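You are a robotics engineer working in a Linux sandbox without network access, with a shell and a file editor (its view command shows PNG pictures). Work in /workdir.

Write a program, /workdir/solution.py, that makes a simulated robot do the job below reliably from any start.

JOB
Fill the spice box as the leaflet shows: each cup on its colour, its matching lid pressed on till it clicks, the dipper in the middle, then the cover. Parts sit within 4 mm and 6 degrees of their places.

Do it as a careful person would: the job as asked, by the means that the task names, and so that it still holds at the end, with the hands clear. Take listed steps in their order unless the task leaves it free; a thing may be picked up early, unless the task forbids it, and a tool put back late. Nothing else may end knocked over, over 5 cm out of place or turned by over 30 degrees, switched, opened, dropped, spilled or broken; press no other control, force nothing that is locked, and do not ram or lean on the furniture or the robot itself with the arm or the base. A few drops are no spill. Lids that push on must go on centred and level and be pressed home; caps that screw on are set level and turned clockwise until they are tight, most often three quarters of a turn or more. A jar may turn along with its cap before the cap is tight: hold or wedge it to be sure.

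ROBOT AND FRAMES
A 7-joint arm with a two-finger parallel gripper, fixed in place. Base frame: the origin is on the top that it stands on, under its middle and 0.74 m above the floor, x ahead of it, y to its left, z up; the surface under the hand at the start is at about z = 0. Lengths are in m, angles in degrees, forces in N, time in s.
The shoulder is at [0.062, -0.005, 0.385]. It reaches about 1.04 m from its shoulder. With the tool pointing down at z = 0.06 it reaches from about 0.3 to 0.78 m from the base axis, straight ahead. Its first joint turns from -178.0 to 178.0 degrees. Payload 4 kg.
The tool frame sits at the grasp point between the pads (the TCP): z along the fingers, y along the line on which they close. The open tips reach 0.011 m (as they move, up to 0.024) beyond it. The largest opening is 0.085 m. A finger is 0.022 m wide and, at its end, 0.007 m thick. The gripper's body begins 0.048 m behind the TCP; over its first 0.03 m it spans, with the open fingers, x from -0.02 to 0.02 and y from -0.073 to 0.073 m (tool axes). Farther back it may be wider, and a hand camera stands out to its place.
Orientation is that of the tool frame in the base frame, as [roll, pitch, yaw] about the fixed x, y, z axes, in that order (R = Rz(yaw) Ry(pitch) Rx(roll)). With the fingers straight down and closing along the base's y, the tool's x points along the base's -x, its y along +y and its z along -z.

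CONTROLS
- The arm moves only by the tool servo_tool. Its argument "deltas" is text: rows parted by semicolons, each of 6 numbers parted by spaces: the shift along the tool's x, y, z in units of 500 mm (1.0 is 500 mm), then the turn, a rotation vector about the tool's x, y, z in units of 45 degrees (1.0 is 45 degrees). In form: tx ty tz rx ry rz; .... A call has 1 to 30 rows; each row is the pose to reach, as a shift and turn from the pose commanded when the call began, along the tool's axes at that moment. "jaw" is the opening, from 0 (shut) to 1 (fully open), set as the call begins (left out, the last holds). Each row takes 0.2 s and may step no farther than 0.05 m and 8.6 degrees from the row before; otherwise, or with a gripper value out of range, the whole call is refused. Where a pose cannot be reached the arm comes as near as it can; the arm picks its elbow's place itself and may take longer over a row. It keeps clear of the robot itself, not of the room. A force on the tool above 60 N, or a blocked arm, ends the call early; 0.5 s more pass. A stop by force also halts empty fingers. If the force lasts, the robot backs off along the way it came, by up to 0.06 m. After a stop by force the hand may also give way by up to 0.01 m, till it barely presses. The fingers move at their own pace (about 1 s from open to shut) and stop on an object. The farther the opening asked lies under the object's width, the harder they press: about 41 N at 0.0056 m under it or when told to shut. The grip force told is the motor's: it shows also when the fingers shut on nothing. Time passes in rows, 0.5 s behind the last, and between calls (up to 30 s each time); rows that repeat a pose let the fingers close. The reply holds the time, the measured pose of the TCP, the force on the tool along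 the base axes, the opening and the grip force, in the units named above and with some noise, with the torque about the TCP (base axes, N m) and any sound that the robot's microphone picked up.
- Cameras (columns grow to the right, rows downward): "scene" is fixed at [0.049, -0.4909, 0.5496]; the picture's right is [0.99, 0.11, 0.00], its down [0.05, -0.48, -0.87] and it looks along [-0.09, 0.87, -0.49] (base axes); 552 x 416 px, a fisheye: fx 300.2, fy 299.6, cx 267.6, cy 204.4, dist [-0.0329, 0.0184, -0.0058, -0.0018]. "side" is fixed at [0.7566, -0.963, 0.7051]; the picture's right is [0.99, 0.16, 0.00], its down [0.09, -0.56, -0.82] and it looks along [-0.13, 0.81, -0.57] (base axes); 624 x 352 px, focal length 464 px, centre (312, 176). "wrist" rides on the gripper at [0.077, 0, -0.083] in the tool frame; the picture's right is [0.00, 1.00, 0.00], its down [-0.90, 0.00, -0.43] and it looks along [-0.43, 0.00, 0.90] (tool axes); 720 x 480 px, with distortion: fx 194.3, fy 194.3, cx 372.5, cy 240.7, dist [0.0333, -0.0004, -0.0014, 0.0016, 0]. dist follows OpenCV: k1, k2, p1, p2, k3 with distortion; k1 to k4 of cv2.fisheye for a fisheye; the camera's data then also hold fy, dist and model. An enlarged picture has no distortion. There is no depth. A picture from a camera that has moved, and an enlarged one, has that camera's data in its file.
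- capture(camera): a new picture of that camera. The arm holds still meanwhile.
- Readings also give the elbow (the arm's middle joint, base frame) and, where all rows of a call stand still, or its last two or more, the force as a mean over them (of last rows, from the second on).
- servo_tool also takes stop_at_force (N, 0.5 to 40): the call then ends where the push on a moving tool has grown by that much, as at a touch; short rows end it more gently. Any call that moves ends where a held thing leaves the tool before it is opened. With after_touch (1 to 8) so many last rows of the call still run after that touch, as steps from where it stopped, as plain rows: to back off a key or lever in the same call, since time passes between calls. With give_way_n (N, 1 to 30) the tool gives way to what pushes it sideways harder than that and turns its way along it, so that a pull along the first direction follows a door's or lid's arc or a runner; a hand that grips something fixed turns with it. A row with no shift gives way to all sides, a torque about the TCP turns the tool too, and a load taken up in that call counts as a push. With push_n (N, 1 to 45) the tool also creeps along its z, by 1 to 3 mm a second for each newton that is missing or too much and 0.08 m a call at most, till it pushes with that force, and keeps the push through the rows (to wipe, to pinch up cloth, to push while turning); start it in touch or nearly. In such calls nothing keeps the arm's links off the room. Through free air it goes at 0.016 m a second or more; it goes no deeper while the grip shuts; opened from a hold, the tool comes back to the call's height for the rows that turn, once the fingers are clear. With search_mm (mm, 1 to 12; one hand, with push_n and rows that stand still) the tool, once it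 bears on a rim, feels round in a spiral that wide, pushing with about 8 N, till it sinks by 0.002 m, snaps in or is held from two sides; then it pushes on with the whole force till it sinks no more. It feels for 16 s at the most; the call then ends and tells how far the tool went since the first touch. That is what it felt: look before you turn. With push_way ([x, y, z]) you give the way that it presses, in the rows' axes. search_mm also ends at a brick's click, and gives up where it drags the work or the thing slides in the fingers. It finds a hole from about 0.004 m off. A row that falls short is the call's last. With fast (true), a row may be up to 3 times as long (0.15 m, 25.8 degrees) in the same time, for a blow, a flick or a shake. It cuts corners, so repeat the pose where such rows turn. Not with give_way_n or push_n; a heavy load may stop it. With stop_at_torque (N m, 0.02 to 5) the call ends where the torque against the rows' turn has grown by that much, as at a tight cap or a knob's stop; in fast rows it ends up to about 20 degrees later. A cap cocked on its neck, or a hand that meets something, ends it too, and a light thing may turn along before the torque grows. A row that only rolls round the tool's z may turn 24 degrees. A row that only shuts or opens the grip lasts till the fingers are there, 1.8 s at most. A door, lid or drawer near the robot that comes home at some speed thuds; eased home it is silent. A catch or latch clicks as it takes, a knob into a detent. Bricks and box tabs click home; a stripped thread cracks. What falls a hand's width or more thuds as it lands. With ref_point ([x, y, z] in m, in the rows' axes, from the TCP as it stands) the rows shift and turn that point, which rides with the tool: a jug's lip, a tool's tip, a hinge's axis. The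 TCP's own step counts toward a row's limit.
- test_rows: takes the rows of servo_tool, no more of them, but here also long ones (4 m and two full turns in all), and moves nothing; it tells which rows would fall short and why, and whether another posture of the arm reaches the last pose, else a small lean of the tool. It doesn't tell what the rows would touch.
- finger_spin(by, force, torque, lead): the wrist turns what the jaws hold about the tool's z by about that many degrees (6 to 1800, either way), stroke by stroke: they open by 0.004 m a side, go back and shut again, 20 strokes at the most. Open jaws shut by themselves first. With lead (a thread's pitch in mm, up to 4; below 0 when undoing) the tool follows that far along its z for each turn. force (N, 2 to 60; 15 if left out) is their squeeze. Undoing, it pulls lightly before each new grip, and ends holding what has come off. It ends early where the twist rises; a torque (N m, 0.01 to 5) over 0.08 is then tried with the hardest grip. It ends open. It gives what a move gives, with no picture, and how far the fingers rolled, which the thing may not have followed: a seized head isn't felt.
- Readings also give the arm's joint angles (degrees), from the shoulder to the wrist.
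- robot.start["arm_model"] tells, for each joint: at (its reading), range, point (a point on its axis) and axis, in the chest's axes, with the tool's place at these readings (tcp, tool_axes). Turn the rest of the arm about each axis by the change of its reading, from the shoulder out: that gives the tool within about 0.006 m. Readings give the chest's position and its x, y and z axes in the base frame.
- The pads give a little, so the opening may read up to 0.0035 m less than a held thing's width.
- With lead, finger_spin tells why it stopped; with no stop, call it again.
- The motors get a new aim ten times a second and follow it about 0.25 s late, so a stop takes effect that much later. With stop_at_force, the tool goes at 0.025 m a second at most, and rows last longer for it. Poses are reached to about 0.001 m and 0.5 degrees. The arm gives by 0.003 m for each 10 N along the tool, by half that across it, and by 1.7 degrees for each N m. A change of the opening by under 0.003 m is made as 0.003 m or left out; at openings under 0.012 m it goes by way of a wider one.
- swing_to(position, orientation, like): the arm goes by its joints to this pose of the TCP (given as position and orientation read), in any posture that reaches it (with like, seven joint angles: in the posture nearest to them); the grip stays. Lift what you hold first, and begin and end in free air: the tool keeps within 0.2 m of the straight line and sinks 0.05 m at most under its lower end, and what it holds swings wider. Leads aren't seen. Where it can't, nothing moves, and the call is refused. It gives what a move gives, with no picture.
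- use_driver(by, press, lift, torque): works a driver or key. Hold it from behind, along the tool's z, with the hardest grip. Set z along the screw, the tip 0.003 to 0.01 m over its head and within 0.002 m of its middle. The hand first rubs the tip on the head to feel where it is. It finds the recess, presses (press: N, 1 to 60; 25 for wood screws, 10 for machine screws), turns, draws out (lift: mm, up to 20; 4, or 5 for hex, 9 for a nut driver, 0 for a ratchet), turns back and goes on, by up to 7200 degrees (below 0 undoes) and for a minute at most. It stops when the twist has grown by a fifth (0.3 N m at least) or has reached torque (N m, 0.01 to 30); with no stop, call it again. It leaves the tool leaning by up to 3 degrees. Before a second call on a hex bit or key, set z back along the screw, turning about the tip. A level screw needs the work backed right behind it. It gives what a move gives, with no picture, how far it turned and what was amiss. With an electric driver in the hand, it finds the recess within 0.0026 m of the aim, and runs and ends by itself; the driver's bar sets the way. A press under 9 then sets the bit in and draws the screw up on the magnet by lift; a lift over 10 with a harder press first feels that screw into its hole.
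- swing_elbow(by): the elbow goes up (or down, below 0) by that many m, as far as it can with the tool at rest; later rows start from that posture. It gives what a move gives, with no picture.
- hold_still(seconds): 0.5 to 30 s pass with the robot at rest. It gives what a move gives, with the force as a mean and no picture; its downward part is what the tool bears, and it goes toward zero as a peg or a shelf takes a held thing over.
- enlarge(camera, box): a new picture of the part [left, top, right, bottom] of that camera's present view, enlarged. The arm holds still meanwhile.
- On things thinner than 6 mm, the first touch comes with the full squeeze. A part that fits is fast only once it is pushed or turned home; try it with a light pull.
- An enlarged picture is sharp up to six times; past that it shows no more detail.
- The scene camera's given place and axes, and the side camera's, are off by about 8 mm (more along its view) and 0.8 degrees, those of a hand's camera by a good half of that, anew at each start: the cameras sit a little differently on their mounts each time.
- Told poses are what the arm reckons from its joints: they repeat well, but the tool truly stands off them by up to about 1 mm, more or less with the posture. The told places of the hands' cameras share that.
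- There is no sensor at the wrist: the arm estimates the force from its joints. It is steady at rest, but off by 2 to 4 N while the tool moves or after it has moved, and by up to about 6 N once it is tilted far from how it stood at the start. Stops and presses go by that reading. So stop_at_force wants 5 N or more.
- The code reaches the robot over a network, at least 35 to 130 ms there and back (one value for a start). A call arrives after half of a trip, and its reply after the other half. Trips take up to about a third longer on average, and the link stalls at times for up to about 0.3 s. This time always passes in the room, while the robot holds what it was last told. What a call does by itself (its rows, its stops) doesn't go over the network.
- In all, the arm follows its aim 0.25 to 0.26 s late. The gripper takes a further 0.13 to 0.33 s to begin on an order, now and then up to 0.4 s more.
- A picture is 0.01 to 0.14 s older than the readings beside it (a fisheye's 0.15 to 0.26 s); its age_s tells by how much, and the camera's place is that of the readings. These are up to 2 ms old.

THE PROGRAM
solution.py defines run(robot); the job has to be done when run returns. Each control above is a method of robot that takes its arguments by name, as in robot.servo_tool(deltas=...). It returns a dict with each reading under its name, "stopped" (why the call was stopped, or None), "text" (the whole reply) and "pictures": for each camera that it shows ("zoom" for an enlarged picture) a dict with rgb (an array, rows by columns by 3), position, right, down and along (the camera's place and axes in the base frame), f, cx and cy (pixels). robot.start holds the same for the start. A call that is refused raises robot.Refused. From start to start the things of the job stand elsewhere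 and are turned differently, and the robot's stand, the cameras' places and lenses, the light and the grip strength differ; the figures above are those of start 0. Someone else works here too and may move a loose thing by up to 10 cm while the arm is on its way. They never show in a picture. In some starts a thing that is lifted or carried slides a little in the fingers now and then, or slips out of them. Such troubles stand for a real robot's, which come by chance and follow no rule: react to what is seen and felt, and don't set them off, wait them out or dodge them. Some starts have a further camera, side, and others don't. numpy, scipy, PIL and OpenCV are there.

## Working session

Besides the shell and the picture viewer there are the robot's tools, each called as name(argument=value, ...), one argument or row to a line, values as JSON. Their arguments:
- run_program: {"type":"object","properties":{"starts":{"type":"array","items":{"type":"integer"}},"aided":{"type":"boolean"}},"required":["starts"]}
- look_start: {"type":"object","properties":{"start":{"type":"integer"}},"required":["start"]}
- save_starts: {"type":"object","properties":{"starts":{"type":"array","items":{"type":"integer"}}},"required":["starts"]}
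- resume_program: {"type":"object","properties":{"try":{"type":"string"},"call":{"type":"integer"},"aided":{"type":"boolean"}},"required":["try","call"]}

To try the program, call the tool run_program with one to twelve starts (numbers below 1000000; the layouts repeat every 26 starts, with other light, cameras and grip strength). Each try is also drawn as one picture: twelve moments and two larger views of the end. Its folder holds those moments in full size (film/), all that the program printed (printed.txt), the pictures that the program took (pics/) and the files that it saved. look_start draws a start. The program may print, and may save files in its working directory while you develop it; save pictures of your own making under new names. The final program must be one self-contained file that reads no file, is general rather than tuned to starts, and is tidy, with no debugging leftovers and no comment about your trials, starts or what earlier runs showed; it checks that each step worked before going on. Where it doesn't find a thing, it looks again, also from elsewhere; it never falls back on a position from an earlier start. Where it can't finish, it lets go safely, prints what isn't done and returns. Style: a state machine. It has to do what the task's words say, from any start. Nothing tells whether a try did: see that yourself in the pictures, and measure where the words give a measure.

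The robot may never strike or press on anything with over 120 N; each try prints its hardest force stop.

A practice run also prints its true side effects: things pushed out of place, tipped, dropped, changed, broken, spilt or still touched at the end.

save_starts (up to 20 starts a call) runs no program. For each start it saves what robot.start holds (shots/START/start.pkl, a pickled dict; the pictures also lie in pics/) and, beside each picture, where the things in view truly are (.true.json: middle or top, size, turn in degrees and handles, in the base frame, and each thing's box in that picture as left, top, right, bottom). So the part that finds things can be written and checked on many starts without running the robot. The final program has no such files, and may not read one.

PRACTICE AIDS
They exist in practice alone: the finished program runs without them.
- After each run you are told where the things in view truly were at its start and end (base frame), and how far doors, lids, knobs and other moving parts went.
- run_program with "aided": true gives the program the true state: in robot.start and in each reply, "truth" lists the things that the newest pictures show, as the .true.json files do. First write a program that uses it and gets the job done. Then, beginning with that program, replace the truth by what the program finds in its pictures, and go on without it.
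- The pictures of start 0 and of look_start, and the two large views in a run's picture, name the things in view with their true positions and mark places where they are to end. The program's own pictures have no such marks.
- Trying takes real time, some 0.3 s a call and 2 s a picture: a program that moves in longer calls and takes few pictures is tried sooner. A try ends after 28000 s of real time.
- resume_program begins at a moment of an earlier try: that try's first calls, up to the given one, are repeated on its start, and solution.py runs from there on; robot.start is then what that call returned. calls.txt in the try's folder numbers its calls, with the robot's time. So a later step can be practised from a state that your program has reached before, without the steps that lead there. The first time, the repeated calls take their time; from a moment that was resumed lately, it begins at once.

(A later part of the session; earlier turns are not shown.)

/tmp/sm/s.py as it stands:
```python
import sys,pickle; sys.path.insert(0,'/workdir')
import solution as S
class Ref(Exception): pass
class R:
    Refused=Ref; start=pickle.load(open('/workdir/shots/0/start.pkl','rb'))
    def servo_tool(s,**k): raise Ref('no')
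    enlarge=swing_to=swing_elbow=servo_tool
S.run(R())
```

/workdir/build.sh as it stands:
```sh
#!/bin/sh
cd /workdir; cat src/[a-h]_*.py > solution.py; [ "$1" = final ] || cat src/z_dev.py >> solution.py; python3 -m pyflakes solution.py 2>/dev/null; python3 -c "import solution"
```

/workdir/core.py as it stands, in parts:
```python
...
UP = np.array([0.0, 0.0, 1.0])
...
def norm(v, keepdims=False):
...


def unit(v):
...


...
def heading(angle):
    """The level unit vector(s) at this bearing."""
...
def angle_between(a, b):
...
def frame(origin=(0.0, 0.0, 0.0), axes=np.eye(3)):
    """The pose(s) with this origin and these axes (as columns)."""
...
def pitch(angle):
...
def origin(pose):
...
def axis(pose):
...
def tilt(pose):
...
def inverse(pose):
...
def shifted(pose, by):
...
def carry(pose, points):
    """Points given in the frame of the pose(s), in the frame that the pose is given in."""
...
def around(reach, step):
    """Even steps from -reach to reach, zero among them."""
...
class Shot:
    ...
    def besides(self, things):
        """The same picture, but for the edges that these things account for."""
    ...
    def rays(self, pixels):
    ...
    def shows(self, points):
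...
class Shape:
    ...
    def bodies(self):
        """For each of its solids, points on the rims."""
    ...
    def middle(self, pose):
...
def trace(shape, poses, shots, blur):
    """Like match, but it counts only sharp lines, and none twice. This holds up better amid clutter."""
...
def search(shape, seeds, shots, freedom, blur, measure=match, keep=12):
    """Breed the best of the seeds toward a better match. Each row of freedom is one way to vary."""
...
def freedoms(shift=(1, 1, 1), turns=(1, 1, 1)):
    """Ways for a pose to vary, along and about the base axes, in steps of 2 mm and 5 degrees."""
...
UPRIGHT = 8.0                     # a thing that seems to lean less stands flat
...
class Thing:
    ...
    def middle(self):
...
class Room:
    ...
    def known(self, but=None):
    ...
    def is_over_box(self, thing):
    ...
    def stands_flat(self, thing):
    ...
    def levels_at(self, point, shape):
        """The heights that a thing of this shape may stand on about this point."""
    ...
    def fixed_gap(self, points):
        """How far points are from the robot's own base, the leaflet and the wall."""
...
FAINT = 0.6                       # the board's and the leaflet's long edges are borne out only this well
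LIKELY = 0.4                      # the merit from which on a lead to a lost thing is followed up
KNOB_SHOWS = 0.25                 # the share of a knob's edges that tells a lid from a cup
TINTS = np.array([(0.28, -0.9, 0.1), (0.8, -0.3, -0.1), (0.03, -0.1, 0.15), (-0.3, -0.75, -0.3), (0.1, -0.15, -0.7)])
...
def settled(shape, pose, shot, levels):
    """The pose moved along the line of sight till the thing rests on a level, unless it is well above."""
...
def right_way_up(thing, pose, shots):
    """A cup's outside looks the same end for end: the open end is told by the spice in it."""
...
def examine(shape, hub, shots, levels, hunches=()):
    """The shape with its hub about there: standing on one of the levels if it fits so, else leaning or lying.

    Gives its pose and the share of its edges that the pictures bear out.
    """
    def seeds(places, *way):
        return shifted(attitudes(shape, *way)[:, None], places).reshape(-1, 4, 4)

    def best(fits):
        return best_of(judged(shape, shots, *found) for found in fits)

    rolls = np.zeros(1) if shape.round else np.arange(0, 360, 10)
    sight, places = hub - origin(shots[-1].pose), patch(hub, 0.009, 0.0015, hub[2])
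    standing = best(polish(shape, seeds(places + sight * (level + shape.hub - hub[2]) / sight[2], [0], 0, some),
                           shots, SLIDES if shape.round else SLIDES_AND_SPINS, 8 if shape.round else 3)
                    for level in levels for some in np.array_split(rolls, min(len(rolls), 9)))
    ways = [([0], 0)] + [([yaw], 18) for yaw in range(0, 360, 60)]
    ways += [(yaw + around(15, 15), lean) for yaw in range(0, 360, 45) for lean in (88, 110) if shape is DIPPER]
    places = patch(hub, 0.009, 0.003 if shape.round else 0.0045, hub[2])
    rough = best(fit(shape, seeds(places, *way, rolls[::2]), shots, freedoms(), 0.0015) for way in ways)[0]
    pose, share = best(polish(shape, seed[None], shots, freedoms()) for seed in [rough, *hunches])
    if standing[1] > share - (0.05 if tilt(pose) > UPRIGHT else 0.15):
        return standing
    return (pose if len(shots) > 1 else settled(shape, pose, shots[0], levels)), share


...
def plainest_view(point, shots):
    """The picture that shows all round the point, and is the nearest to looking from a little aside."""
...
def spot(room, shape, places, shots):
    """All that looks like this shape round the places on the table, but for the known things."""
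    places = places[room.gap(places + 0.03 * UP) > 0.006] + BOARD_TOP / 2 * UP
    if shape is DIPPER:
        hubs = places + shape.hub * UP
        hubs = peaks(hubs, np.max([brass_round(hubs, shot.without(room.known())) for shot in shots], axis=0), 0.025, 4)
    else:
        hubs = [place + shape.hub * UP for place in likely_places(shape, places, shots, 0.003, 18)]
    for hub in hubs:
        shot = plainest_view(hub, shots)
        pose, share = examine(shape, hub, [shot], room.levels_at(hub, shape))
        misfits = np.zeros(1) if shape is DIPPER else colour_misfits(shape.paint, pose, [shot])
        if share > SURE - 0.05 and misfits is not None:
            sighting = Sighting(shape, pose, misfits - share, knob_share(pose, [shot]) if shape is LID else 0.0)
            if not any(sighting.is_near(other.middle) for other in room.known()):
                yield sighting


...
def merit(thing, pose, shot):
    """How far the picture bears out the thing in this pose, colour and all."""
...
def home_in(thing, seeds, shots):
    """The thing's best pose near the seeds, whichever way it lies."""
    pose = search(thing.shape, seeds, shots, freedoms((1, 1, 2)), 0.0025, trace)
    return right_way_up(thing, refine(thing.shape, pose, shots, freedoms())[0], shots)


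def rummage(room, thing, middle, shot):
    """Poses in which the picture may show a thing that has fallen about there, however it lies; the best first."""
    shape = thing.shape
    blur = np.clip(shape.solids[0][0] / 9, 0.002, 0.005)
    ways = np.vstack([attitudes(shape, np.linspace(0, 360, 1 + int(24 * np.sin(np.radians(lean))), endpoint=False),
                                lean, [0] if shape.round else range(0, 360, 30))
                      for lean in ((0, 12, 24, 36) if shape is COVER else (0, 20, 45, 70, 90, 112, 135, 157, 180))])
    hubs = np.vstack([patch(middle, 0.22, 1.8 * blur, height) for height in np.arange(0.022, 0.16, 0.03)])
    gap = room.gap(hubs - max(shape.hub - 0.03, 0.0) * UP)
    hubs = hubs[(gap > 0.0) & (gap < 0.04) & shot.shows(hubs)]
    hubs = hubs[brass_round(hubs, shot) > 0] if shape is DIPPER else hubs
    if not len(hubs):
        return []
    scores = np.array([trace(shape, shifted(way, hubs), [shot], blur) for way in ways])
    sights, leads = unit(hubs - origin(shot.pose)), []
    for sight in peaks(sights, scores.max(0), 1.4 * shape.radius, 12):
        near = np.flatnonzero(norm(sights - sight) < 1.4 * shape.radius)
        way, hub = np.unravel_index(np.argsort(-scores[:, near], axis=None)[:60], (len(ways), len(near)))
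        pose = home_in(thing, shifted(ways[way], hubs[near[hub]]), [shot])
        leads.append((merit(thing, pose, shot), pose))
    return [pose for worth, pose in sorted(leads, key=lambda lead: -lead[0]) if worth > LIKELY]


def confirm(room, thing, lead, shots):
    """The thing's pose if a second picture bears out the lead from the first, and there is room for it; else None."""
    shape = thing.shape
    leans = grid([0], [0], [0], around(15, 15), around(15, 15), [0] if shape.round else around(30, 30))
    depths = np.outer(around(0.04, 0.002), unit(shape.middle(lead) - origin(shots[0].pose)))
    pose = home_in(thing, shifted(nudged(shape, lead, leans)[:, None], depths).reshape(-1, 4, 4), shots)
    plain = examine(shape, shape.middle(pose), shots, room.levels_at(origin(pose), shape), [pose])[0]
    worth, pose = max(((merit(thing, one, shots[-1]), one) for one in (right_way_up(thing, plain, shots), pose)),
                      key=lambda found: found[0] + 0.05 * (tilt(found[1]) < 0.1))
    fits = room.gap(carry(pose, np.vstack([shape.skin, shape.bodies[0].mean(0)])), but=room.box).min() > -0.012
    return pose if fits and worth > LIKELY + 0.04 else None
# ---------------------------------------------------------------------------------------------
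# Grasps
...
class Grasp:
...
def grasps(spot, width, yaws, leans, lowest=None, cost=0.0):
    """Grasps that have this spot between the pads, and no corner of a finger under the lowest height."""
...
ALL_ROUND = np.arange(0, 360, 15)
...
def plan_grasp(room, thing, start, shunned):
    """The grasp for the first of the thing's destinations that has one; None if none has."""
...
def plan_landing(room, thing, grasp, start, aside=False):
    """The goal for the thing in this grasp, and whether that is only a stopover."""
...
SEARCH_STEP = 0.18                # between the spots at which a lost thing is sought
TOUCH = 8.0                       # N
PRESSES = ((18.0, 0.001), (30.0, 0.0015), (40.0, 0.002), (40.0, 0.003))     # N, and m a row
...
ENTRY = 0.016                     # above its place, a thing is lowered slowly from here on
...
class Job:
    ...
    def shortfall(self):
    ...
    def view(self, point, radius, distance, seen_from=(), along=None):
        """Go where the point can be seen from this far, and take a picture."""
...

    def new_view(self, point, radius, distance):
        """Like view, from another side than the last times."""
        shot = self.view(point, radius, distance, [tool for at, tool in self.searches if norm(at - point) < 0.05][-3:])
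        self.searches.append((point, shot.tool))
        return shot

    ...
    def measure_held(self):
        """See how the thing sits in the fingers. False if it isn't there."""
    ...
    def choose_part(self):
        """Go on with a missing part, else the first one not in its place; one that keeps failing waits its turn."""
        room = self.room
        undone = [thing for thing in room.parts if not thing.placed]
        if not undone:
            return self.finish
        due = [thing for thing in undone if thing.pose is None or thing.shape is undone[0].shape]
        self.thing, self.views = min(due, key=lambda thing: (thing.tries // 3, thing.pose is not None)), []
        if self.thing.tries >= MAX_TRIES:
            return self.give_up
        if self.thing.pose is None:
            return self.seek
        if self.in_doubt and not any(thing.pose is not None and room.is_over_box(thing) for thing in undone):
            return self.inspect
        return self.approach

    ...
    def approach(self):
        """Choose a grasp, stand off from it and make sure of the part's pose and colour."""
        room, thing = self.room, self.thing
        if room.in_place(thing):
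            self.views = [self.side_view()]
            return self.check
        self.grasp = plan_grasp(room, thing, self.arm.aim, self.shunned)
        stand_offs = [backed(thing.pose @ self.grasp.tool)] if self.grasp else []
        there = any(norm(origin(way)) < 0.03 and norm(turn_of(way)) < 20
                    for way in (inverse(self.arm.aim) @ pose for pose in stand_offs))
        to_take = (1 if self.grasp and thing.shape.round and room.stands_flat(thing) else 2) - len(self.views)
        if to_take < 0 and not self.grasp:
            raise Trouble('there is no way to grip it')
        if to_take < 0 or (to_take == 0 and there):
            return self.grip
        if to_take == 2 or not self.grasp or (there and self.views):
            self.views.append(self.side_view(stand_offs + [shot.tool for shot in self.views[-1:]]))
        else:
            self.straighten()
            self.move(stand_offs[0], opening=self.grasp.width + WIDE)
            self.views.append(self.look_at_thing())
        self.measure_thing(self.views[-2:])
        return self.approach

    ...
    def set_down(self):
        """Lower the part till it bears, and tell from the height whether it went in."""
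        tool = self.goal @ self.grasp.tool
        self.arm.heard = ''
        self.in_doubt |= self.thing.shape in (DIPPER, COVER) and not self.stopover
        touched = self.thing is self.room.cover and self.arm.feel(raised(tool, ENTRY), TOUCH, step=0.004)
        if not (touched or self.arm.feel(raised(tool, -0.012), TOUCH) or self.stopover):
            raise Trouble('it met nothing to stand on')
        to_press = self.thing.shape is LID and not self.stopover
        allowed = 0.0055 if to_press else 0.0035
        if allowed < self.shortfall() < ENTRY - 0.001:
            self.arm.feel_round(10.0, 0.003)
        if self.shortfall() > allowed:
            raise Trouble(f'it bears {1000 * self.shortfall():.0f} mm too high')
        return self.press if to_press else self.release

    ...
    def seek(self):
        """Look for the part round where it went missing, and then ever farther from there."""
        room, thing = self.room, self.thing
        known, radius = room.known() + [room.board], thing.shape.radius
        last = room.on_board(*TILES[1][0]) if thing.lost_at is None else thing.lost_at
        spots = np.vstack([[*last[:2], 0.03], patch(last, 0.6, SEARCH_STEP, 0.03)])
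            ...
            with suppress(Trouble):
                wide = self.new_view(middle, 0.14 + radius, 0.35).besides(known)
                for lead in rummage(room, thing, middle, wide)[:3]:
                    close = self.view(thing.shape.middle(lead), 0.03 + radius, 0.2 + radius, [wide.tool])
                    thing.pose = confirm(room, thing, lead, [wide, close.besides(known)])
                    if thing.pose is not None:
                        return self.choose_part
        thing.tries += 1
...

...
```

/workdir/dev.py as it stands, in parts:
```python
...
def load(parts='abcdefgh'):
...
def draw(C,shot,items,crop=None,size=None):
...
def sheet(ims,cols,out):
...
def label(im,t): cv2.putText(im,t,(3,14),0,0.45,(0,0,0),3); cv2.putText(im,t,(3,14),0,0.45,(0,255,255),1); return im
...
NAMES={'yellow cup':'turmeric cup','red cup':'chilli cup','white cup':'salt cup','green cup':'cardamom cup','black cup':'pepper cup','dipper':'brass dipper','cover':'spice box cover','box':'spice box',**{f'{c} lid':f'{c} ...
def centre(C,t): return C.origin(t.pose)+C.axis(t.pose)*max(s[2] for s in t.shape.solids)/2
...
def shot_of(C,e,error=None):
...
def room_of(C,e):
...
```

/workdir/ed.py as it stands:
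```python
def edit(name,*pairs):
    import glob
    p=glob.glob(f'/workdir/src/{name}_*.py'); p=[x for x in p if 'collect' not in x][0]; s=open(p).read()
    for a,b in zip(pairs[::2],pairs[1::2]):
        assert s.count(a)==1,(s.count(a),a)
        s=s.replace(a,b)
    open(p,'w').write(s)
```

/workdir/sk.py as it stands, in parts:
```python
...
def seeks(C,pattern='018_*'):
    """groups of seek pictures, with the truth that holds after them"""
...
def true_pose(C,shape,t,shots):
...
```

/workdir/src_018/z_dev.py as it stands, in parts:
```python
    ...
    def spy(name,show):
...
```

```bash
cd /workdir; cat > t44.py <<'E'
from sk import *
C=load(); ims=[]
for arg in sys.argv[1:]:
    run,call=arg.split(':'); _,a,b,t=next(x for x in seeks(C,run) if x[1].call==int(call))
    room,th=room_of(C,a); th.pose=None; known=room.known()+[room.board]; S=[shot_of(C,e).besides(known) for e in(a,b)]; s=S[0]
    tp,sh=true_pose(C,th.shape,t,[shot_of(C,e) for e in(a,b)])
    r=s.rays(np.array([360,240.])); o=C.origin(s.pose); mid=o+r*(0.03-o[2])/r[2]; L=C.rummage(room,th,mid,s)
    gap=room.gap(C.carry(tp,np.vstack([th.shape.skin,th.shape.bodies[0].mean(0)])),but=room.box).min()
    print(arg,th.name,'share %.2f'%sh,'merit',np.round([C.merit(th,tp,x) for x in S],2),'trace',np.round([C.trace(th.shape,tp[None],[x],0.0007)[0] for x in S],2),'gap %.3f'%gap,'hubgap %.3f'%room.gap(th.shape.middle(tp)[None]-0.01*C.UP)[0],'leads',[(int(C.norm(th.shape.middle(p)-th.shape.middle(tp))*1000),int(C.tilt(p)),round(float(C.merit(th,p,s)),2)) for p in L],'conf',C.confirm(room,th,tp,S) is not None)
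    ims+=[label(draw(C,x,[(th.shape,p,(255,0,255)) for p in L[:3]] if x is s else [],crop=(np.array(t['centre']),0.06),size=230),arg[9:]) for x in S]
sheet(ims,6,'v/a.png')
E
python3 t44.py 018_start10:148 018_start10:178 018_start11:167 018_start2:127 018_start24:76 018_start24:185 018_start4:241 018_start9:117 016_start9:234 && echo ok
```

```text
018_start10:148 green cup share 0.54 merit [0.43 0.41] trace [0.43 0.41] gap -0.002 hubgap -0.010 leads [(9, 176, 0.58), (149, 113, 0.41), (158, 113, 0.41)] conf False
018_start10:178 black cup share 0.69 merit [0.58 0.59] trace [0.58 0.59] gap 0.010 hubgap 0.028 leads [(137, 178, 0.53)] conf True
018_start11:167 green cup share 0.65 merit [0.16 0.53] trace [0.16 0.53] gap 0.009 hubgap 0.017 leads [(196, 109, 0.43), (203, 109, 0.4)] conf True
018_start2:127 white cup share 0.69 merit [0.26 0.54] trace [0.26 0.54] gap 0.012 hubgap 0.019 leads [] conf True
018_start24:76 red cup share 0.64 merit [0.23 0.51] trace [0.23 0.51] gap 0.008 hubgap 0.016 leads [] conf True
018_start24:185 black cup share 0.66 merit [0.37 0.38] trace [0.37 0.38] gap 0.008 hubgap 0.016 leads [(6, 2, 0.43)] conf False
018_start4:241 white cup share 0.72 merit [0.62 0.59] trace [0.62 0.59] gap -0.015 hubgap -0.014 leads [(25, 14, 0.51), (144, 125, 0.46), (156, 46, 0.44), (144, 43, 0.41)] conf False
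018_start9:117 yellow cup share 0.68 merit [0.29 0.4 ] trace [0.29 0.4 ] gap 0.009 hubgap -0.002 leads [(16, 157, 0.51), (214, 113, 0.41), (233, 113, 0.41), (218, 114, 0.41)] conf False
016_start9:234 dipper share 0.60 merit [0.46 0.37] trace [0.48 0.4 ] gap 0.011 hubgap -0.010 leads [] conf False
ok
```

View /workdir/v/a.png

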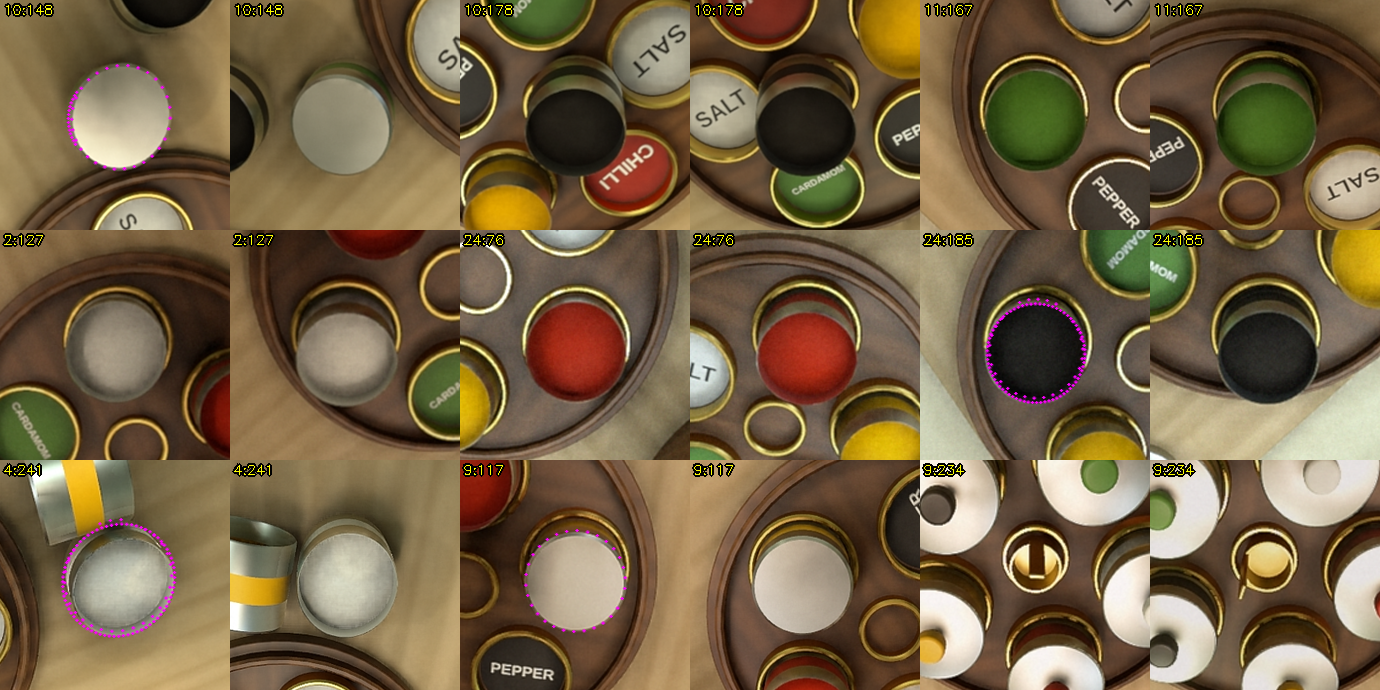

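```bash
cd /workdir; python3 - <<'E'
from ed import edit
edit('f','''    pose = search(thing.shape, seeds, shots, freedoms((1, 1, 2)), 0.0025, trace)
''','''    sight = unit(thing.shape.middle(seeds[0]) - origin(shots[-1].pose))
    pose = search(thing.shape, seeds, shots, np.vstack([freedoms((1, 1, 0)), [*0.008 * sight, 0, 0, 0]]), 0.0025, trace)
''','(gap > 0.0) & (gap < 0.04) & shot.shows(hubs)','(gap > -0.02) & (gap < 0.04) & shot.shows(hubs)',
'''    fits = room.gap(carry(pose, np.vstack([shape.skin, shape.bodies[0].mean(0)])), but=room.box).min() > -0.012
    return pose if fits and worth > LIKELY + 0.04 else None
''','''    body = carry(pose, shape.bodies[0])
    fits = body[:, 2].min() > -0.005 and room.fixed_gap(body.mean(0)[None])[0] > -0.005
    return pose if fits and worth > CERTAIN else None
''','''LIKELY = 0.4                      # the merit from which on a lead to a lost thing is followed up
''','''LIKELY, CERTAIN = 0.36, 0.43      # the merits from which on a lead to a lost thing is followed up, and believed
''')
edit('h','''    def new_view(self, point, radius, distance):
        """Like view, from another side than the last times."""
        shot = self.view(point, radius, distance, [tool for at, tool in self.searches if norm(at - point) < 0.05][-3:])
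''','''    def new_view(self, point, radius, distance, along=None):
        """Like view, from another side than the last times."""
        earlier = [tool for at, tool in self.searches if norm(at - point) < 0.05]
        shot = self.view(point, radius, distance, earlier[-3:], along)
''','self.new_view(middle, 0.14 + radius, 0.35).besides(known)','self.new_view(middle, 0.14 + radius, 0.35, ASLANT).besides(known)',
'''                    close = self.view(thing.shape.middle(lead), 0.03 + radius, 0.2 + radius, [wide.tool])
''','''                    close = self.view(thing.shape.middle(lead), 0.03 + radius, 0.2 + radius, [wide.tool], ASLANT)
''','TOUCH = 8.0 ','''ASLANT = 0.5 * heading(ALL_ROUND) - UP      # seen along these ways, a thing stands out from what is under it
TOUCH = 8.0 ''')
E
cat > t45.py <<'E'
from sk import *
C=load(); import os
if not os.path.exists('tumbled.pkl'):
    out=[]; seen=set()
    for run,a,b,t in seeks(C):
        if not t or t['tilt']<10: continue
        room,th=room_of(C,b); key=(run,th.name,tuple(np.round(t['centre'],2)))
        shots=[s for s in (shot_of(C,a),shot_of(C,b)) if s.shows(np.array(t['centre'])+0.03*np.vstack([np.eye(3),-np.eye(3)])).all()]
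        if key in seen or not shots: continue
        seen.add(key); out.append((run,b,C.right_way_up(th,true_pose(C,th.shape,t,shots)[0],shots) if abs(t['tilt']-90)<3 else true_pose(C,th.shape,t,shots)[0]))
    pickle.dump(out,open('tumbled.pkl','wb'))
for run,e,pose in pickle.load(open('tumbled.pkl','rb')):
    room,th=room_of(C,e); th.pose=pose; start=e.aim; txt=''; t0=time.time()
    for p in room.known(but=th):   # use the truth for loose things
        t=e.truth.get(NAMES[p.name])
        if t and p is not room.box and C.norm(centre(C,p)-t['centre'])>0.01: p.pose=C.frame(np.array(t['centre'])-[0,0,max(s[2] for s in p.shape.solids)/2])
    for k in range(5):
        g=C.plan_grasp(room,th,start,[])
        if g is None: txt+=' NONE'; break
        start=th.pose@g.tool; goal,stop=C.plan_landing(room,th,g,start)
        txt+=' |w%.0f lean %.0f>%.0f t%.0f'%(g.width*1000,C.angle_between(C.axis(start),-C.UP),C.angle_between(C.axis(goal@g.tool),-C.UP),C.tilt(goal)); th.pose=goal
        if not stop: break
    print(run[9:],e.call,th.name,'t%.0f'%C.tilt(pose),'board',(C.carry(C.inverse(room.board.pose),C.origin(pose)[None])[0]*1000).round(),txt,'%.0fs'%(time.time()-t0))
E
python3 t45.py
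```

```text
1 62 red cup t91 board [-245.  -10.   37.]  |w50 lean 37>54 t0 1s
1 135 green cup t90 board [-66. 109.  36.]  NONE 1s
10 92 red cup t20 board [-146.  152.    7.]  |w50 lean 2>18 t0 1s
10 150 green cup t180 board [-81.  39.  52.]  |w50 lean 36>54 t90 |w50 lean 42>48 t0 3s
10 258 green cup t124 board [15.  7. 68.]  |w50 lean 16>18 t90 |w50 lean 48>42 t0 2s
10 354 red cup t90 board [-184.  -60.   36.]  |w50 lean 36>54 t0 0s
11 100 red cup t117 board [-42. 141.  40.]  |w50 lean 9>23 t90 |w50 lean 48>42 t0 2s
11 137 white cup t33 board [-63.  47.  25.]  |w50 lean 21>12 t0 1s
14 199 black cup t83 board [ 31. -17.  58.]  |w50 lean 17>0 t90 |w50 lean 54>36 t0 1s
16 43 yellow cup t91 board [-79. -17.  38.]  |w50 lean 37>54 t0 1s
16 90 red cup t91 board [-68.  85.  38.]  NONE 0s
16 151 white cup t90 board [-174.   31.   37.]  |w50 lean 48>42 t0 0s
16 168 green cup t22 board [-104.  151.   10.]  |w50 lean 4>18 t0 1s
16 248 red cup t91 board [-14. 103.  38.]  |w50 lean 15>0 t90 |w50 lean 42>48 t0 2s
17 45 yellow cup t91 board [-88.   3.  37.]  |w50 lean 37>54 t0 0s
17 160 green cup t91 board [-51.  80.  37.]  |w50 lean 16>6 t90 |w50 lean 50>42 t0 1s
17 196 black cup t30 board [-22. -25.  35.]  |w50 lean 24>6 t0 1s
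20 101 red cup t153 board [ -5. 162.  48.]  |w50 lean 45>18 t90 |w50 lean 48>42 t0 2s
20 225 black cup t91 board [-79. -57.  36.]  |w50 lean 5>6 t90 |w50 lean 42>48 t0 1s
22 214 black cup t91 board [-96.  55.  37.]  |w50 lean 49>42 t0 1s
4 46 yellow cup t180 board [   4. -219.   38.]  |w50 lean 36>54 t90 |w50 lean 0>0 t90 |w50 lean 48>42 t0 8s
4 91 red cup t118 board [-44. 138.  42.]  |w50 lean 26>33 t90 |w50 lean 15>0 t90 |w50 lean 48>42 t0 3s
4 170 green cup t20 board [-184.   10.   20.]  |w50 lean 12>12 t0 1s
4 203 black cup t73 board [ 42. -13.  51.]  |w50 lean 37>36 t0 1s
4 265 yellow cup t91 board [-83. -29.  38.]  NONE 0s
9 46 yellow cup t33 board [-17.  -1.  36.]  |w50 lean 15>18 t0 1s
9 120 yellow cup t179 board [ 67. -27.  64.]  NONE 2s
9 151 white cup t90 board [-74. 163.  24.]  NONE 1s
9 197 green cup t17 board [-109.  161.    5.]  |w50 lean 1>18 t0 0s
```

```bash
cd /workdir; python3 - <<'E'
from ed import edit
edit('g','''def grasps(spot, width, yaws, leans, lowest=None, cost=0.0):
    """Grasps that have this spot between the pads, and no corner of a finger under the lowest height."""
''','''def grasps(spot, width, yaws, leans, lowest=None, depth=0.005, cost=0.0):
    """Grasps with the tips this deep beyond the spot, or else with no corner of them under the lowest height."""
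''','''        depth = 0.005 if lowest is None else''','''        depth = depth if lowest is None else''',
'''180 + around(120, 6), cost=1.0),
''','''180 + around(120, 6), cost=1.0)
    + [Grasp(shifted(pitch(90.0), 0.021 * UP) @ grasp.tool, grasp.width, grasp.cost)      # end to end, as it lies
       for grasp in grasps(np.zeros(3), 0.042, (90, 270), around(42, 6), depth=-0.01, cost=2.0)],
''','''        ways = [(48, 0.5, ALL_ROUND[::2]), (90, 0.56, around(30, 15)), (90, 0.5, ALL_ROUND[::2])]
''','''        ways = [(48, 0.5, ALL_ROUND[::2]), (90, 0.56, around(30, 15)), (90, 0.5, ALL_ROUND[::2]),
                (tilt(thing.pose), 0.45, ALL_ROUND[::2])]
''')
edit('z',"spy('rummage',lambda r,a:'%s truth %s'%(r if r is None else origin(r)*1000,","spy('rummage',lambda r,a:'leads %s'%[(origin(p)*1000).round().tolist() for p in r])\n    spy('confirm',lambda r,a:'%s truth %s'%(r if r is None else '%s t%.0f'%(origin(r)*1000,tilt(r)),")
E
python3 t45.py | grep -E 'NONE|w42|t180 .*t180|t179'
```

```text
1 135 green cup t90 board [-66. 109.  36.]  |w42 lean 0>0 t90 |w50 lean 54>36 t0 2s
16 90 red cup t91 board [-68.  85.  38.]  |w42 lean 1>0 t90 |w50 lean 48>42 t0 2s
16 248 red cup t91 board [-14. 103.  38.]  |w42 lean 1>0 t90 |w50 lean 42>48 t0 2s
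17 160 green cup t91 board [-51.  80.  37.]  |w42 lean 6>6 t90 |w50 lean 50>42 t0 2s
20 225 black cup t91 board [-79. -57.  36.]  |w42 lean 1>0 t90 |w50 lean 48>42 t0 2s
4 46 yellow cup t180 board [   4. -219.   38.]  |w50 lean 36>54 t90 |w42 lean 0>0 t90 |w50 lean 48>42 t0 9s
4 91 red cup t118 board [-44. 138.  42.]  |w50 lean 26>33 t90 |w42 lean 0>0 t90 |w50 lean 48>42 t0 4s
4 265 yellow cup t91 board [-83. -29.  38.]  |w42 lean 1>0 t90 |w50 lean 42>48 t0 2s
9 120 yellow cup t179 board [ 67. -27.  64.]  |w50 lean 1>1 t179 |w50 lean 55>36 t90 |w50 lean 48>42 t0 9s
9 151 white cup t90 board [-74. 163.  24.]  |w42 lean 18>3 t90 |w50 lean 48>42 t0 1s
```

```bash
cd /workdir; f(){ grep -v 'J#' runs/$1/log.txt | grep -vE '!!|CHOOSE|RECOVER|plan_grasp' | awk -v pat="$2" -v N=$3 '$0~pat{p=1} p{print; n++} n>N{exit}' | cut -c1-150; echo; }; f 018_start2 'DROP white lid' 42; f 018_start11 'DROP yellow' 52 | tail -32
```

```text
DROP white lid 4 6
PRINT white lid: forced drop
#238 2251s t=607 SEEK [white lid]
      rummage None truth [([0.452, 0.03, 0.079], 0, 0)]
      rummage [450.9  29.5  67.3] truth [([0.452, 0.03, 0.079], 0, 0)]
      white lid [450.9  29.5  67.3] t1.0 ERR [-1.1 -0.3  1.3] t0 y115.0 
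#247 2404s t=637 APPROACH [white lid]
      examine 1 [453.3  28.3  59.6] t1.2 y132 share 0.78
PRINT white lid: it is not where it was
#249 2450s t=656 SEEK [white lid]
      rummage [435.5  67.7  45.1] truth [([0.452, 0.03, 0.079], 0, 0)]
      white lid [435.5  67.7  45.1] t83.3 ERR [-13.   50.1 -32.4] t0 y115.0 
#253 2497s t=662 APPROACH [white lid]
      examine 1 [442.5  65.4  86.5] t78.9 y134 share 0.43
PRINT white lid: it is not where it was
#255 2542s t=679 SEEK [white lid]
      rummage [451.3  30.2  67.7] truth [([0.452, 0.03, 0.079], 0, 0)]
      white lid [451.3  30.2  67.7] t0.7 ERR [-0.8  0.1  1.7] t0 y115.0 
#261 2599s t=694 APPROACH [white lid]
      examine 1 [452.9  27.8  59.7] t1.3 y-54 share 0.75
PRINT white lid: it is not where it was
#263 2645s t=711 INSPECT [green lid]
      fit [413.6 -13.5  12. ] t0.0 y-135 share 0.72
      examine 1 [386.1 -69.5  59. ] t0.0 y0 share 0.67
      examine 1 [457.2 -58.8  59. ] t0.0 y0 share 0.58
      examine 1 [469.   14.8  24. ] t0.0 y0 share 0.43
      examine 1 [404.3  47.2  24. ] t0.0 y0 share 0.53
      examine 1 [352.7  -4.5  24. ] t0.0 y0 share 0.64
      unplaced ['white cup']
#265 2667s t=715 APPROACH [white cup]
      white cup [469.1  15.3  24. ] t0.0 ERR [0.1 0.3 0. ] t0 y78.0 
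#267 2680s t=720 CHECK [white cup]
      examine 1 [462.2  13.9  31.4] t17.3 y51 share 0.51
      fit [413.5 -13.5  12. ] t0.0 y-135 share 0.63
PRINT white cup: it does not sit as it should
#269 2688s t=722 APPROACH [white cup]
      examine 1 [472.7  10.   27.8] t8.6 y69 share 0.53
      white cup [472.7  10.   27.8] t8.6 ERR [ 1.8 -2.4  3.5] t0 y78.0 
#271 2702s t=726 APPROACH [white cup]
      examine 2 [468.7  15.6  24. ] t0.0 y0 share 0.52
PRINT white cup: it is not where it was
#274 2718s t=731 SEEK [white cup]
      rummage [468.9  15.1  24. ] truth [([0.469, 0.015, 0.045], 0, 0)]

      plan_landing [492.5  69.3  12. ] stopover True twist -15
#53 567s t=141 CARRY_OVER [yellow cup]
      plan_landing [492.5  69.3  12. ] stopover True twist -15
#55 584s t=146 ALIGN [yellow cup]
      find_held [492.5  69.8  89.8] t0.2 y174 share 0.72 slid [-0.  -0.1 -0. ] turn [ 0.  -0.1  0. ]
      plan_landing [492.5  69.3  12. ] stopover True twist -15
#57 596s t=149 SET_DOWN [yellow cup]
      #58 [492.9  70.4  37.8] F [-1.8, 0.3, 1.1] op 49.1 23.8 8.0 stopped in row 11: the force on the tool changed by as much as was ask
      short -0.4 lateral [-0.2  0.6]
#58 609s t=152 RELEASE [yellow cup]
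      #59 [493.   70.4  37.8] F [-1.5, 0.3, 1.1] op 61.2 0.0 
      #60 [493.6  69.  108.1] F [-1.6, 1.9, -0.4] op 61.2 0.0 
#60 617s t=155 INSPECT [yellow cup]
      fit [378.  -48.9  12. ] t0.0 y-135 share 0.75
      unplaced []
#62 631s t=159 APPROACH [yellow cup]
      examine 1 [492.6  69.7  12. ] t0.0 y0 share 0.74
      yellow cup [492.6  69.7  12. ] t0.0 ERR [-0.4 -0.3  0. ] t0 y118.0 
#65 653s t=167 APPROACH [yellow cup]
      yellow cup [492.6  69.7  12. ] t0.0 ERR [-0.4 -0.3  0. ] t0 y118.0 
#65 654s t=167 GRIP [yellow cup]
      #66 [492.5  69.6  84.3] F [-2.0, 1.4, -0.4] op 68.5 0.1 
      #67 [492.8  69.5  50.2] F [-0.2, 1.1, 1.2] op 68.5 0.0 8.0
      #68 [493.   69.5  50.5] F [-0.6, 1.3, 1.2] op 50.0 30.8 
#68 680s t=175 CARRY_OVER [yellow cup]
      plan_landing [ 350.1 -104.3   24. ] stopover False twist 5
#70 699s t=179 ALIGN [yellow cup]
      fit [377.9 -49.1  12. ] t0.0 y-135 share 0.79
      find_held [ 349.6 -104.9   89.8] t0.3 y150 share 0.73 slid [-0.2  0.6  0.6] turn [ 0.1  0.4 -0. ]
      plan_landing [ 350.1 -104.6   24. ] stopover False twist 5
#73 718s t=183 SET_DOWN [yellow cup]
```

```bash
cd /workdir; f(){ grep -v 'J#' runs/$1/log.txt | grep -vE '!!|CHOOSE|RECOVER' | awk -v pat="$2" -v N=$3 '$0~pat{p=1} p{print; n++} n>N{exit}' | cut -c1-170; echo; }; f 018_start11 'DROP yellow' 21;  f 018_start11 '#73 ' 26; f 018_start24 'DROP green' 22; grep -v 'J#' runs/018_start22/log.txt | grep -B8 -A12 'held th' | cut -c1-170 | head -24
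```

```text
DROP yellow cup 6 9
PRINT yellow cup: forced drop
#38 344s t=96 SEEK [yellow cup]
      rummage [372.7 -91.4  36.3] truth [([0.373, -0.091, 0.057], 0, 0)]
      yellow cup [372.7 -91.4  36.3] t1.8 ERR [-0.1  0.2  0.3] t0 y93.0 
#42 440s t=102 APPROACH [yellow cup]
      plan_grasp w50 lean 0 pick twist -17 lean [-1.7 -0.5  0. ]
      examine 1 [374.  -88.9  24.5] t1.1 y149 share 0.76
      yellow cup [374.  -88.9  24.5] t1.1 ERR [  1.3   2.4 -11.5] t0 y93.0 
#44 500s t=124 APPROACH [yellow cup]
      plan_grasp w50 lean 0 pick twist -16 lean [-1.   0.1  0. ]
      examine 2 [372.9 -91.1  24. ] t0.0 y0 share 0.57
      yellow cup [372.9 -91.1  24. ] t0.0 ERR [ -0.1  -0.1 -12. ] t0 y93.0 
#46 519s t=130 APPROACH [yellow cup]
      plan_grasp w50 lean 0 pick twist -15 lean [0. 0. 0.]
      yellow cup [372.9 -91.1  24. ] t0.0 ERR [ -0.1  -0.1 -12. ] t0 y93.0 
#46 523s t=130 GRIP [yellow cup]
      #47 [372.5 -90.7  96.9] F [-0.2, 0.7, 0.2] op 68.5 0.0 
      #48 [373.3 -91.5  61.9] F [-0.6, 1.7, 1.3] op 68.5 0.0 8.0
      #49 [373.1 -91.4  61.8] F [-0.8, 1.7, 2.0] op 49.1 23.3 
#49 548s t=138 CARRY_OVER [yellow cup]
      plan_landing [ 350.4 -104.2   24. ] stopover False twist -10

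#73 718s t=183 SET_DOWN [yellow cup]
      #74 [ 349.8 -104.4   69.6] F [-0.4, 1.4, 0.1] op 49.1 24.5 8.0 stopped in row 8: the force on the tool changed by as much as was aske
      #75 [ 353.2 -105.5   68.9] F [-2.8, 6.4, 9.1] op 49.1 24.3  the tool went since the first touch: [0.003, -0.0013, -0.0006]
PRINT yellow cup: it bears 6 mm too high
      find_held [ 353.4 -105.8   83.9] t0.8 y149 share 0.78 slid [-0.1  0.1  6.3] turn [ 0.1  0.4 -0. ]
#78 896s t=205 CARRY_OVER [yellow cup]
      plan_landing [ 350.1 -104.6   24. ] stopover False twist 5
#80 906s t=208 ALIGN [yellow cup]
      fit [381.6 -51.   12. ] t0.0 y-136 share 0.80
      find_held [ 349.6 -104.4   90.3] t0.3 y150 share 0.77 slid [ 0. -0. -0.] turn [-0. -0.  0.]
      plan_landing [ 352.1 -105.5   24. ] stopover False twist 3
#83 921s t=211 SET_DOWN [yellow cup]
      #84 [ 352.9 -104.7   68.9] F [-1.9, 1.5, 0.1] op 49.1 23.5 8.0 stopped in row 11: the force on the tool changed by as much as was ask
      short -0.0 lateral [0.2 0.3]
#84 936s t=214 RELEASE [yellow cup]
      #85 [ 352.9 -104.7   68.9] F [-1.4, 0.7, -0.2] op 61.6 0.1 
      #86 [ 353.7 -105.   139.3] F [-0.9, 0.9, -0.1] op 61.6 0.0 
#87 950s t=217 CHECK [yellow cup]
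      examine 1 [ 352.1 -105.3   24. ] t0.0 y0 share 0.72
      yellow cup [ 352.1 -105.3   24. ] t0.0 ERR [ 0.1 -0.3  0. ] t0 y85.0 goal [ 352.1 -105.5   24. ] y148.5
#87 951s t=217 APPROACH [red cup]
      plan_grasp w50 lean 12 pick twist -8 lean [  1.4 -11.2   0. ]
      examine 1 [803.9 143.4   0. ] t0.0 y0 share 0.75
      red cup [803.9 143.4   0. ] t0.0 ERR [-0.1  0.4 -0. ] t0 y-78.0 
#90 972s t=224 APPROACH [red cup]
      plan_grasp w50 lean 12 pick twist -9 lean [  0. -12.   0.]
      red cup [803.9 143.4   0. ] t0.0 ERR [-0.1  0.4 -0. ] t0 y-78.0 

DROP green cup 13 19
PRINT green cup: forced drop
#139 1407s t=376 SEEK [green cup]
      rummage None truth [([0.614, 0.029, 0.033], 0, 0)]
      rummage [374.  -39.7  30.4] truth [([0.614, 0.029, 0.033], 0, 0)]
      green cup [374.  -39.7  30.4] t23.0 ERR [-237.8  -76.7   16.7] t0 y24.0 
#149 1571s t=415 APPROACH [green cup]
      plan_grasp w50 lean 6 pick twist -52 lean [-0. 17.  0.]
      examine 1 [378.3 -43.   24. ] t0.0 y0 share 0.72
      green cup [378.3 -43.   24. ] t0.0 ERR [-235.7  -72.    12. ] t0 y24.0 
#151 1616s t=437 APPROACH [green cup]
      green cup [378.3 -43.   24. ] t0.0 ERR [-235.7  -72.    12. ] t0 y24.0 
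#153 1621s t=439 CHECK [green cup]
      examine 1 [378.4 -41.   24. ] t0.0 y0 share 0.70
      fit [318.2 -67.7  12. ] t0.0 y150 share 0.71
PRINT green cup: it does not sit as it should
#155 1631s t=442 APPROACH [green cup]
      plan_grasp w50 lean 0 pick twist 38 lean [0. 0. 0.]
      examine 1 [381.5 -40.6  31.1] t16.5 y-12 share 0.72
      green cup [381.5 -40.6  31.1] t16.5 ERR [-227.4  -66.6   18.2] t0 y24.0 
#157 1644s t=446 APPROACH [green cup]
      plan_grasp w50 lean 6 pick twist 32 lean [-0.  10.5  0. ]
      examine 2 [377.9 -35.8  24.1] t17.9 y-109 share 0.52

#76 767s t=190 APPROACH [red cup]
      plan_grasp w50 lean 0 pick twist -0 lean [0. 0. 0.]
      red cup [735. 181.  12.] t0.0 ERR [ 0. -1.  0.] t0 y-24.0 
#76 772s t=190 GRIP [red cup]
      #77 [735.2 180.7  84.1] F [0.9, -0.1, 1.2] op 68.5 0.0 
      #78 [735.3 180.3  49.5] F [0.1, -1.0, -0.1] op 68.5 0.0 8.0
      #79 [735.5 180.4  49.9] F [0.1, -0.9, -0.1] op 49.6 39.6 
#79 796s t=198 CARRY_OVER [red cup]
      #80 [735.5 180.4 120.5] F [0.6, -0.5, 0.6] op 42.9 0.1  stopped in row 4: the held thing left the tool; the commanded pose is 
   !! Trouble('the arm was stopped on its way (stopped in row 4: the held thing left the tool; the commanded pose is now the measured one)')
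PRINT red cup: the arm was stopped on its way (stopped in row 4: the held thing left the tool; the commanded pose is now the measured one)
#80 802s t=200 RECOVER [red cup]
#80 802s t=200 CHOOSE_PART [red cup]
#80 802s t=200 SEEK [red cup]
      rummage [739.3 181.7  12. ] truth [([0.739, 0.182, 0.033], 0, 0)]
      red cup [739.3 181.7  12. ] t0.0 ERR [ 0.3 -0.3  0. ] t0 y-21.0 
#84 844s t=206 CHOOSE_PART [red cup]
#84 844s t=206 INSPECT [red cup]
      fit [397.    1.1  12. ] t0.0 y30 share 0.74
      examine 1 [440.4  47.3  24. ] t0.0 y0 share 0.73
      unplaced []
#87 903s t=230 CHOOSE_PART [red cup]
#87 903s t=230 APPROACH [red cup]
```

```bash
cd /workdir; python3 - <<'E'
from ed import edit
edit('f','''    if standing[1] > share - (0.05 if tilt(pose) > UPRIGHT else 0.15):
        return standing
    return (pose if len(shots) > 1 else settled(shape, pose, shots[0], levels)), share
''','''    unlike = tilt(pose) > UPRIGHT or abs(pose[2, 3] - standing[0][2, 3]) > 0.005
    return standing if standing[1] > share - (0.05 if unlike else 0.15) else (pose, share)
''','''        shot = plainest_view(hub, shots)
        pose, share = examine(shape, hub, [shot], room.levels_at(hub, shape))
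''','''        shot, levels = plainest_view(hub, shots), room.levels_at(hub, shape)
        pose, share = examine(shape, hub, [shot], levels)
        pose = settled(shape, pose, shot, levels)
''')
edit('g','depth=-0.01, cost=2.0)','depth=-0.01, cost=3.0)')
edit('h','''        to_take = (1 if self.grasp and thing.shape.round and room.stands_flat(thing) else 2) - len(self.views)
''','''        plain = self.grasp and thing.shape.round and room.stands_flat(thing) and not thing.tries
        to_take = (1 if plain else 2) - len(self.views)
''','''        if self.in_doubt and not any(thing.pose is not None and room.is_over_box(thing) for thing in undone):
''','''        if self.in_doubt and not any(thing.pose is None or room.is_over_box(thing) for thing in undone):
''','''        if allowed < self.shortfall() < ENTRY - 0.001:
''','''        if self.shortfall() > allowed:      # it may have slid down in the fingers
            self.measure_held()
        if allowed < self.shortfall() < ENTRY - 0.001:
''')
E
./build.sh; cat t26.py; cat t31.py | head -20
```

```text
from dev import *
C=load('abcdefg'); np.set_printoptions(precision=2,suppress=True,legacy='1.25',linewidth=200)
for run in sys.argv[1:]:
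    ev=events(C,run); E=[e for e in ev if e.state=='list_parts'][:4]
    if len(E)<4: continue
    room,_=room_of(C,E[0]); shots=[shot_of(C,e) for e in E]; T=E[-1].truth; t0=time.time()
    places=C.carry(room.board.pose,C.grid(C.around(0.66,0.004),C.around(0.3,0.004),[0.0]))
    C.take_stock(room,room.parts[:-1],places,shots); out=[]
    for p in room.parts[:-1]:
        tr=T.get(NAMES[p.name])
        if p.pose is None or tr is None: out.append(p.name+' NONE'); continue
        d=1000*C.norm(centre(C,p)-tr['centre'])
        if d>5 or abs(C.tilt(p.pose)-tr['tilt'])>8: out.append(p.name+' %.0f t%.0f/%d'%(d,C.tilt(p.pose),tr['tilt']))
    print(run,'%.0fs'%(time.time()-t0),' | '.join(out),flush=True)
from dset import *
C=load(); S=[s for s in dipper_set(C) if s.t['tilt']<10]; np.set_printoptions(precision=2,suppress=True,linewidth=200)
t0=time.time(); bad=0; E=[]
for s in S:
    sh=shot_of(C,s.e); d=s.room.dipper; lv=s.room.levels_at(d.middle,C.DIPPER)
    for shots in [[sh]]+([[shot_of(C,s.prev),sh]] if s.prev else []):
        p,share=C.examine(C.DIPPER,d.middle,shots,lv)
        dy=C.wrap(C.bearing(p[:3,0])-s.t['yaw']); E.append((dy,len(shots),share))
        if abs(dy)>4 or C.tilt(p)>1:
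            bad+=1; q,raw=C.refine(C.DIPPER,C.frame(C.origin(p),C.spin(s.t['yaw'])[:3,:3]),shots,C.SLIDES_AND_SPINS)
            h=lambda p:np.mean([C.brass(C.carry(p,C.grid([C.HANDLE_OFFSET],[-0.001,0.001],np.linspace(0.025,0.058,12))),x) for x in shots])
            print(s.run,s.e.call,s.e.state,len(shots),'box' if s.inbox else '','dy %.0f tilt %.0f share %.2f brass %.2f | true: dy %.0f raw %.2f brass %.2f'%(dy,C.tilt(p),share,h(p),C.wrap(C.bearing(q[:3,0])-s.t['yaw']),raw,h(q)))
E=np.array(E); ok=np.abs(E[:,0])<=4
print(bad,'of',len(E),'sd',E[ok,0].std(),'share',np.percentile(E[ok,2],[0,10,50]),time.time()-t0)
```

```bash
cd /workdir; export OMP_NUM_THREADS=1 OPENBLAS_NUM_THREADS=1; cp core.py /tmp/core_bak.py; (python3 t26.py $(cd runs; ls -d 018_start{1,4,11,14,16,17}) > o1.txt 2>&1 &) ; sleep 3; timeout 560 python3 t26.py $(cd runs; ls -d 016_start{6,10,15,18,23,8}) > o2.txt 2>&1; sleep 10; cat o1.txt o2.txt
```

```text
018_start1 12s green cup 12 t0/0
018_start11 11s green cup 12 t0/0
018_start14 12s 
018_start16 12s 
018_start17 13s black cup 6 t13/0
018_start4 13s 
016_start10 12s 
016_start15 12s 
016_start18 13s 
016_start23 11s 
016_start6 12s red cup 8 t17/0 | black cup 7 t15/0
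016_start8 15s 
```

```bash
cd /workdir; echo "dict(cup=0.35,lid=0.4,dipper=1,cover=1,span=(0.2,0.97))" > drops.txt; ./build.sh; cd /tmp/sm && timeout 100 python3 s.py | tail -2
```

```text
Not done: yellow cup, red cup, white cup, green cup, black cup, yellow lid, red lid, white lid, green lid, black lid, dipper, cover.
real 0s calls 0 pics 0 elbow 1.00 mem 101
```

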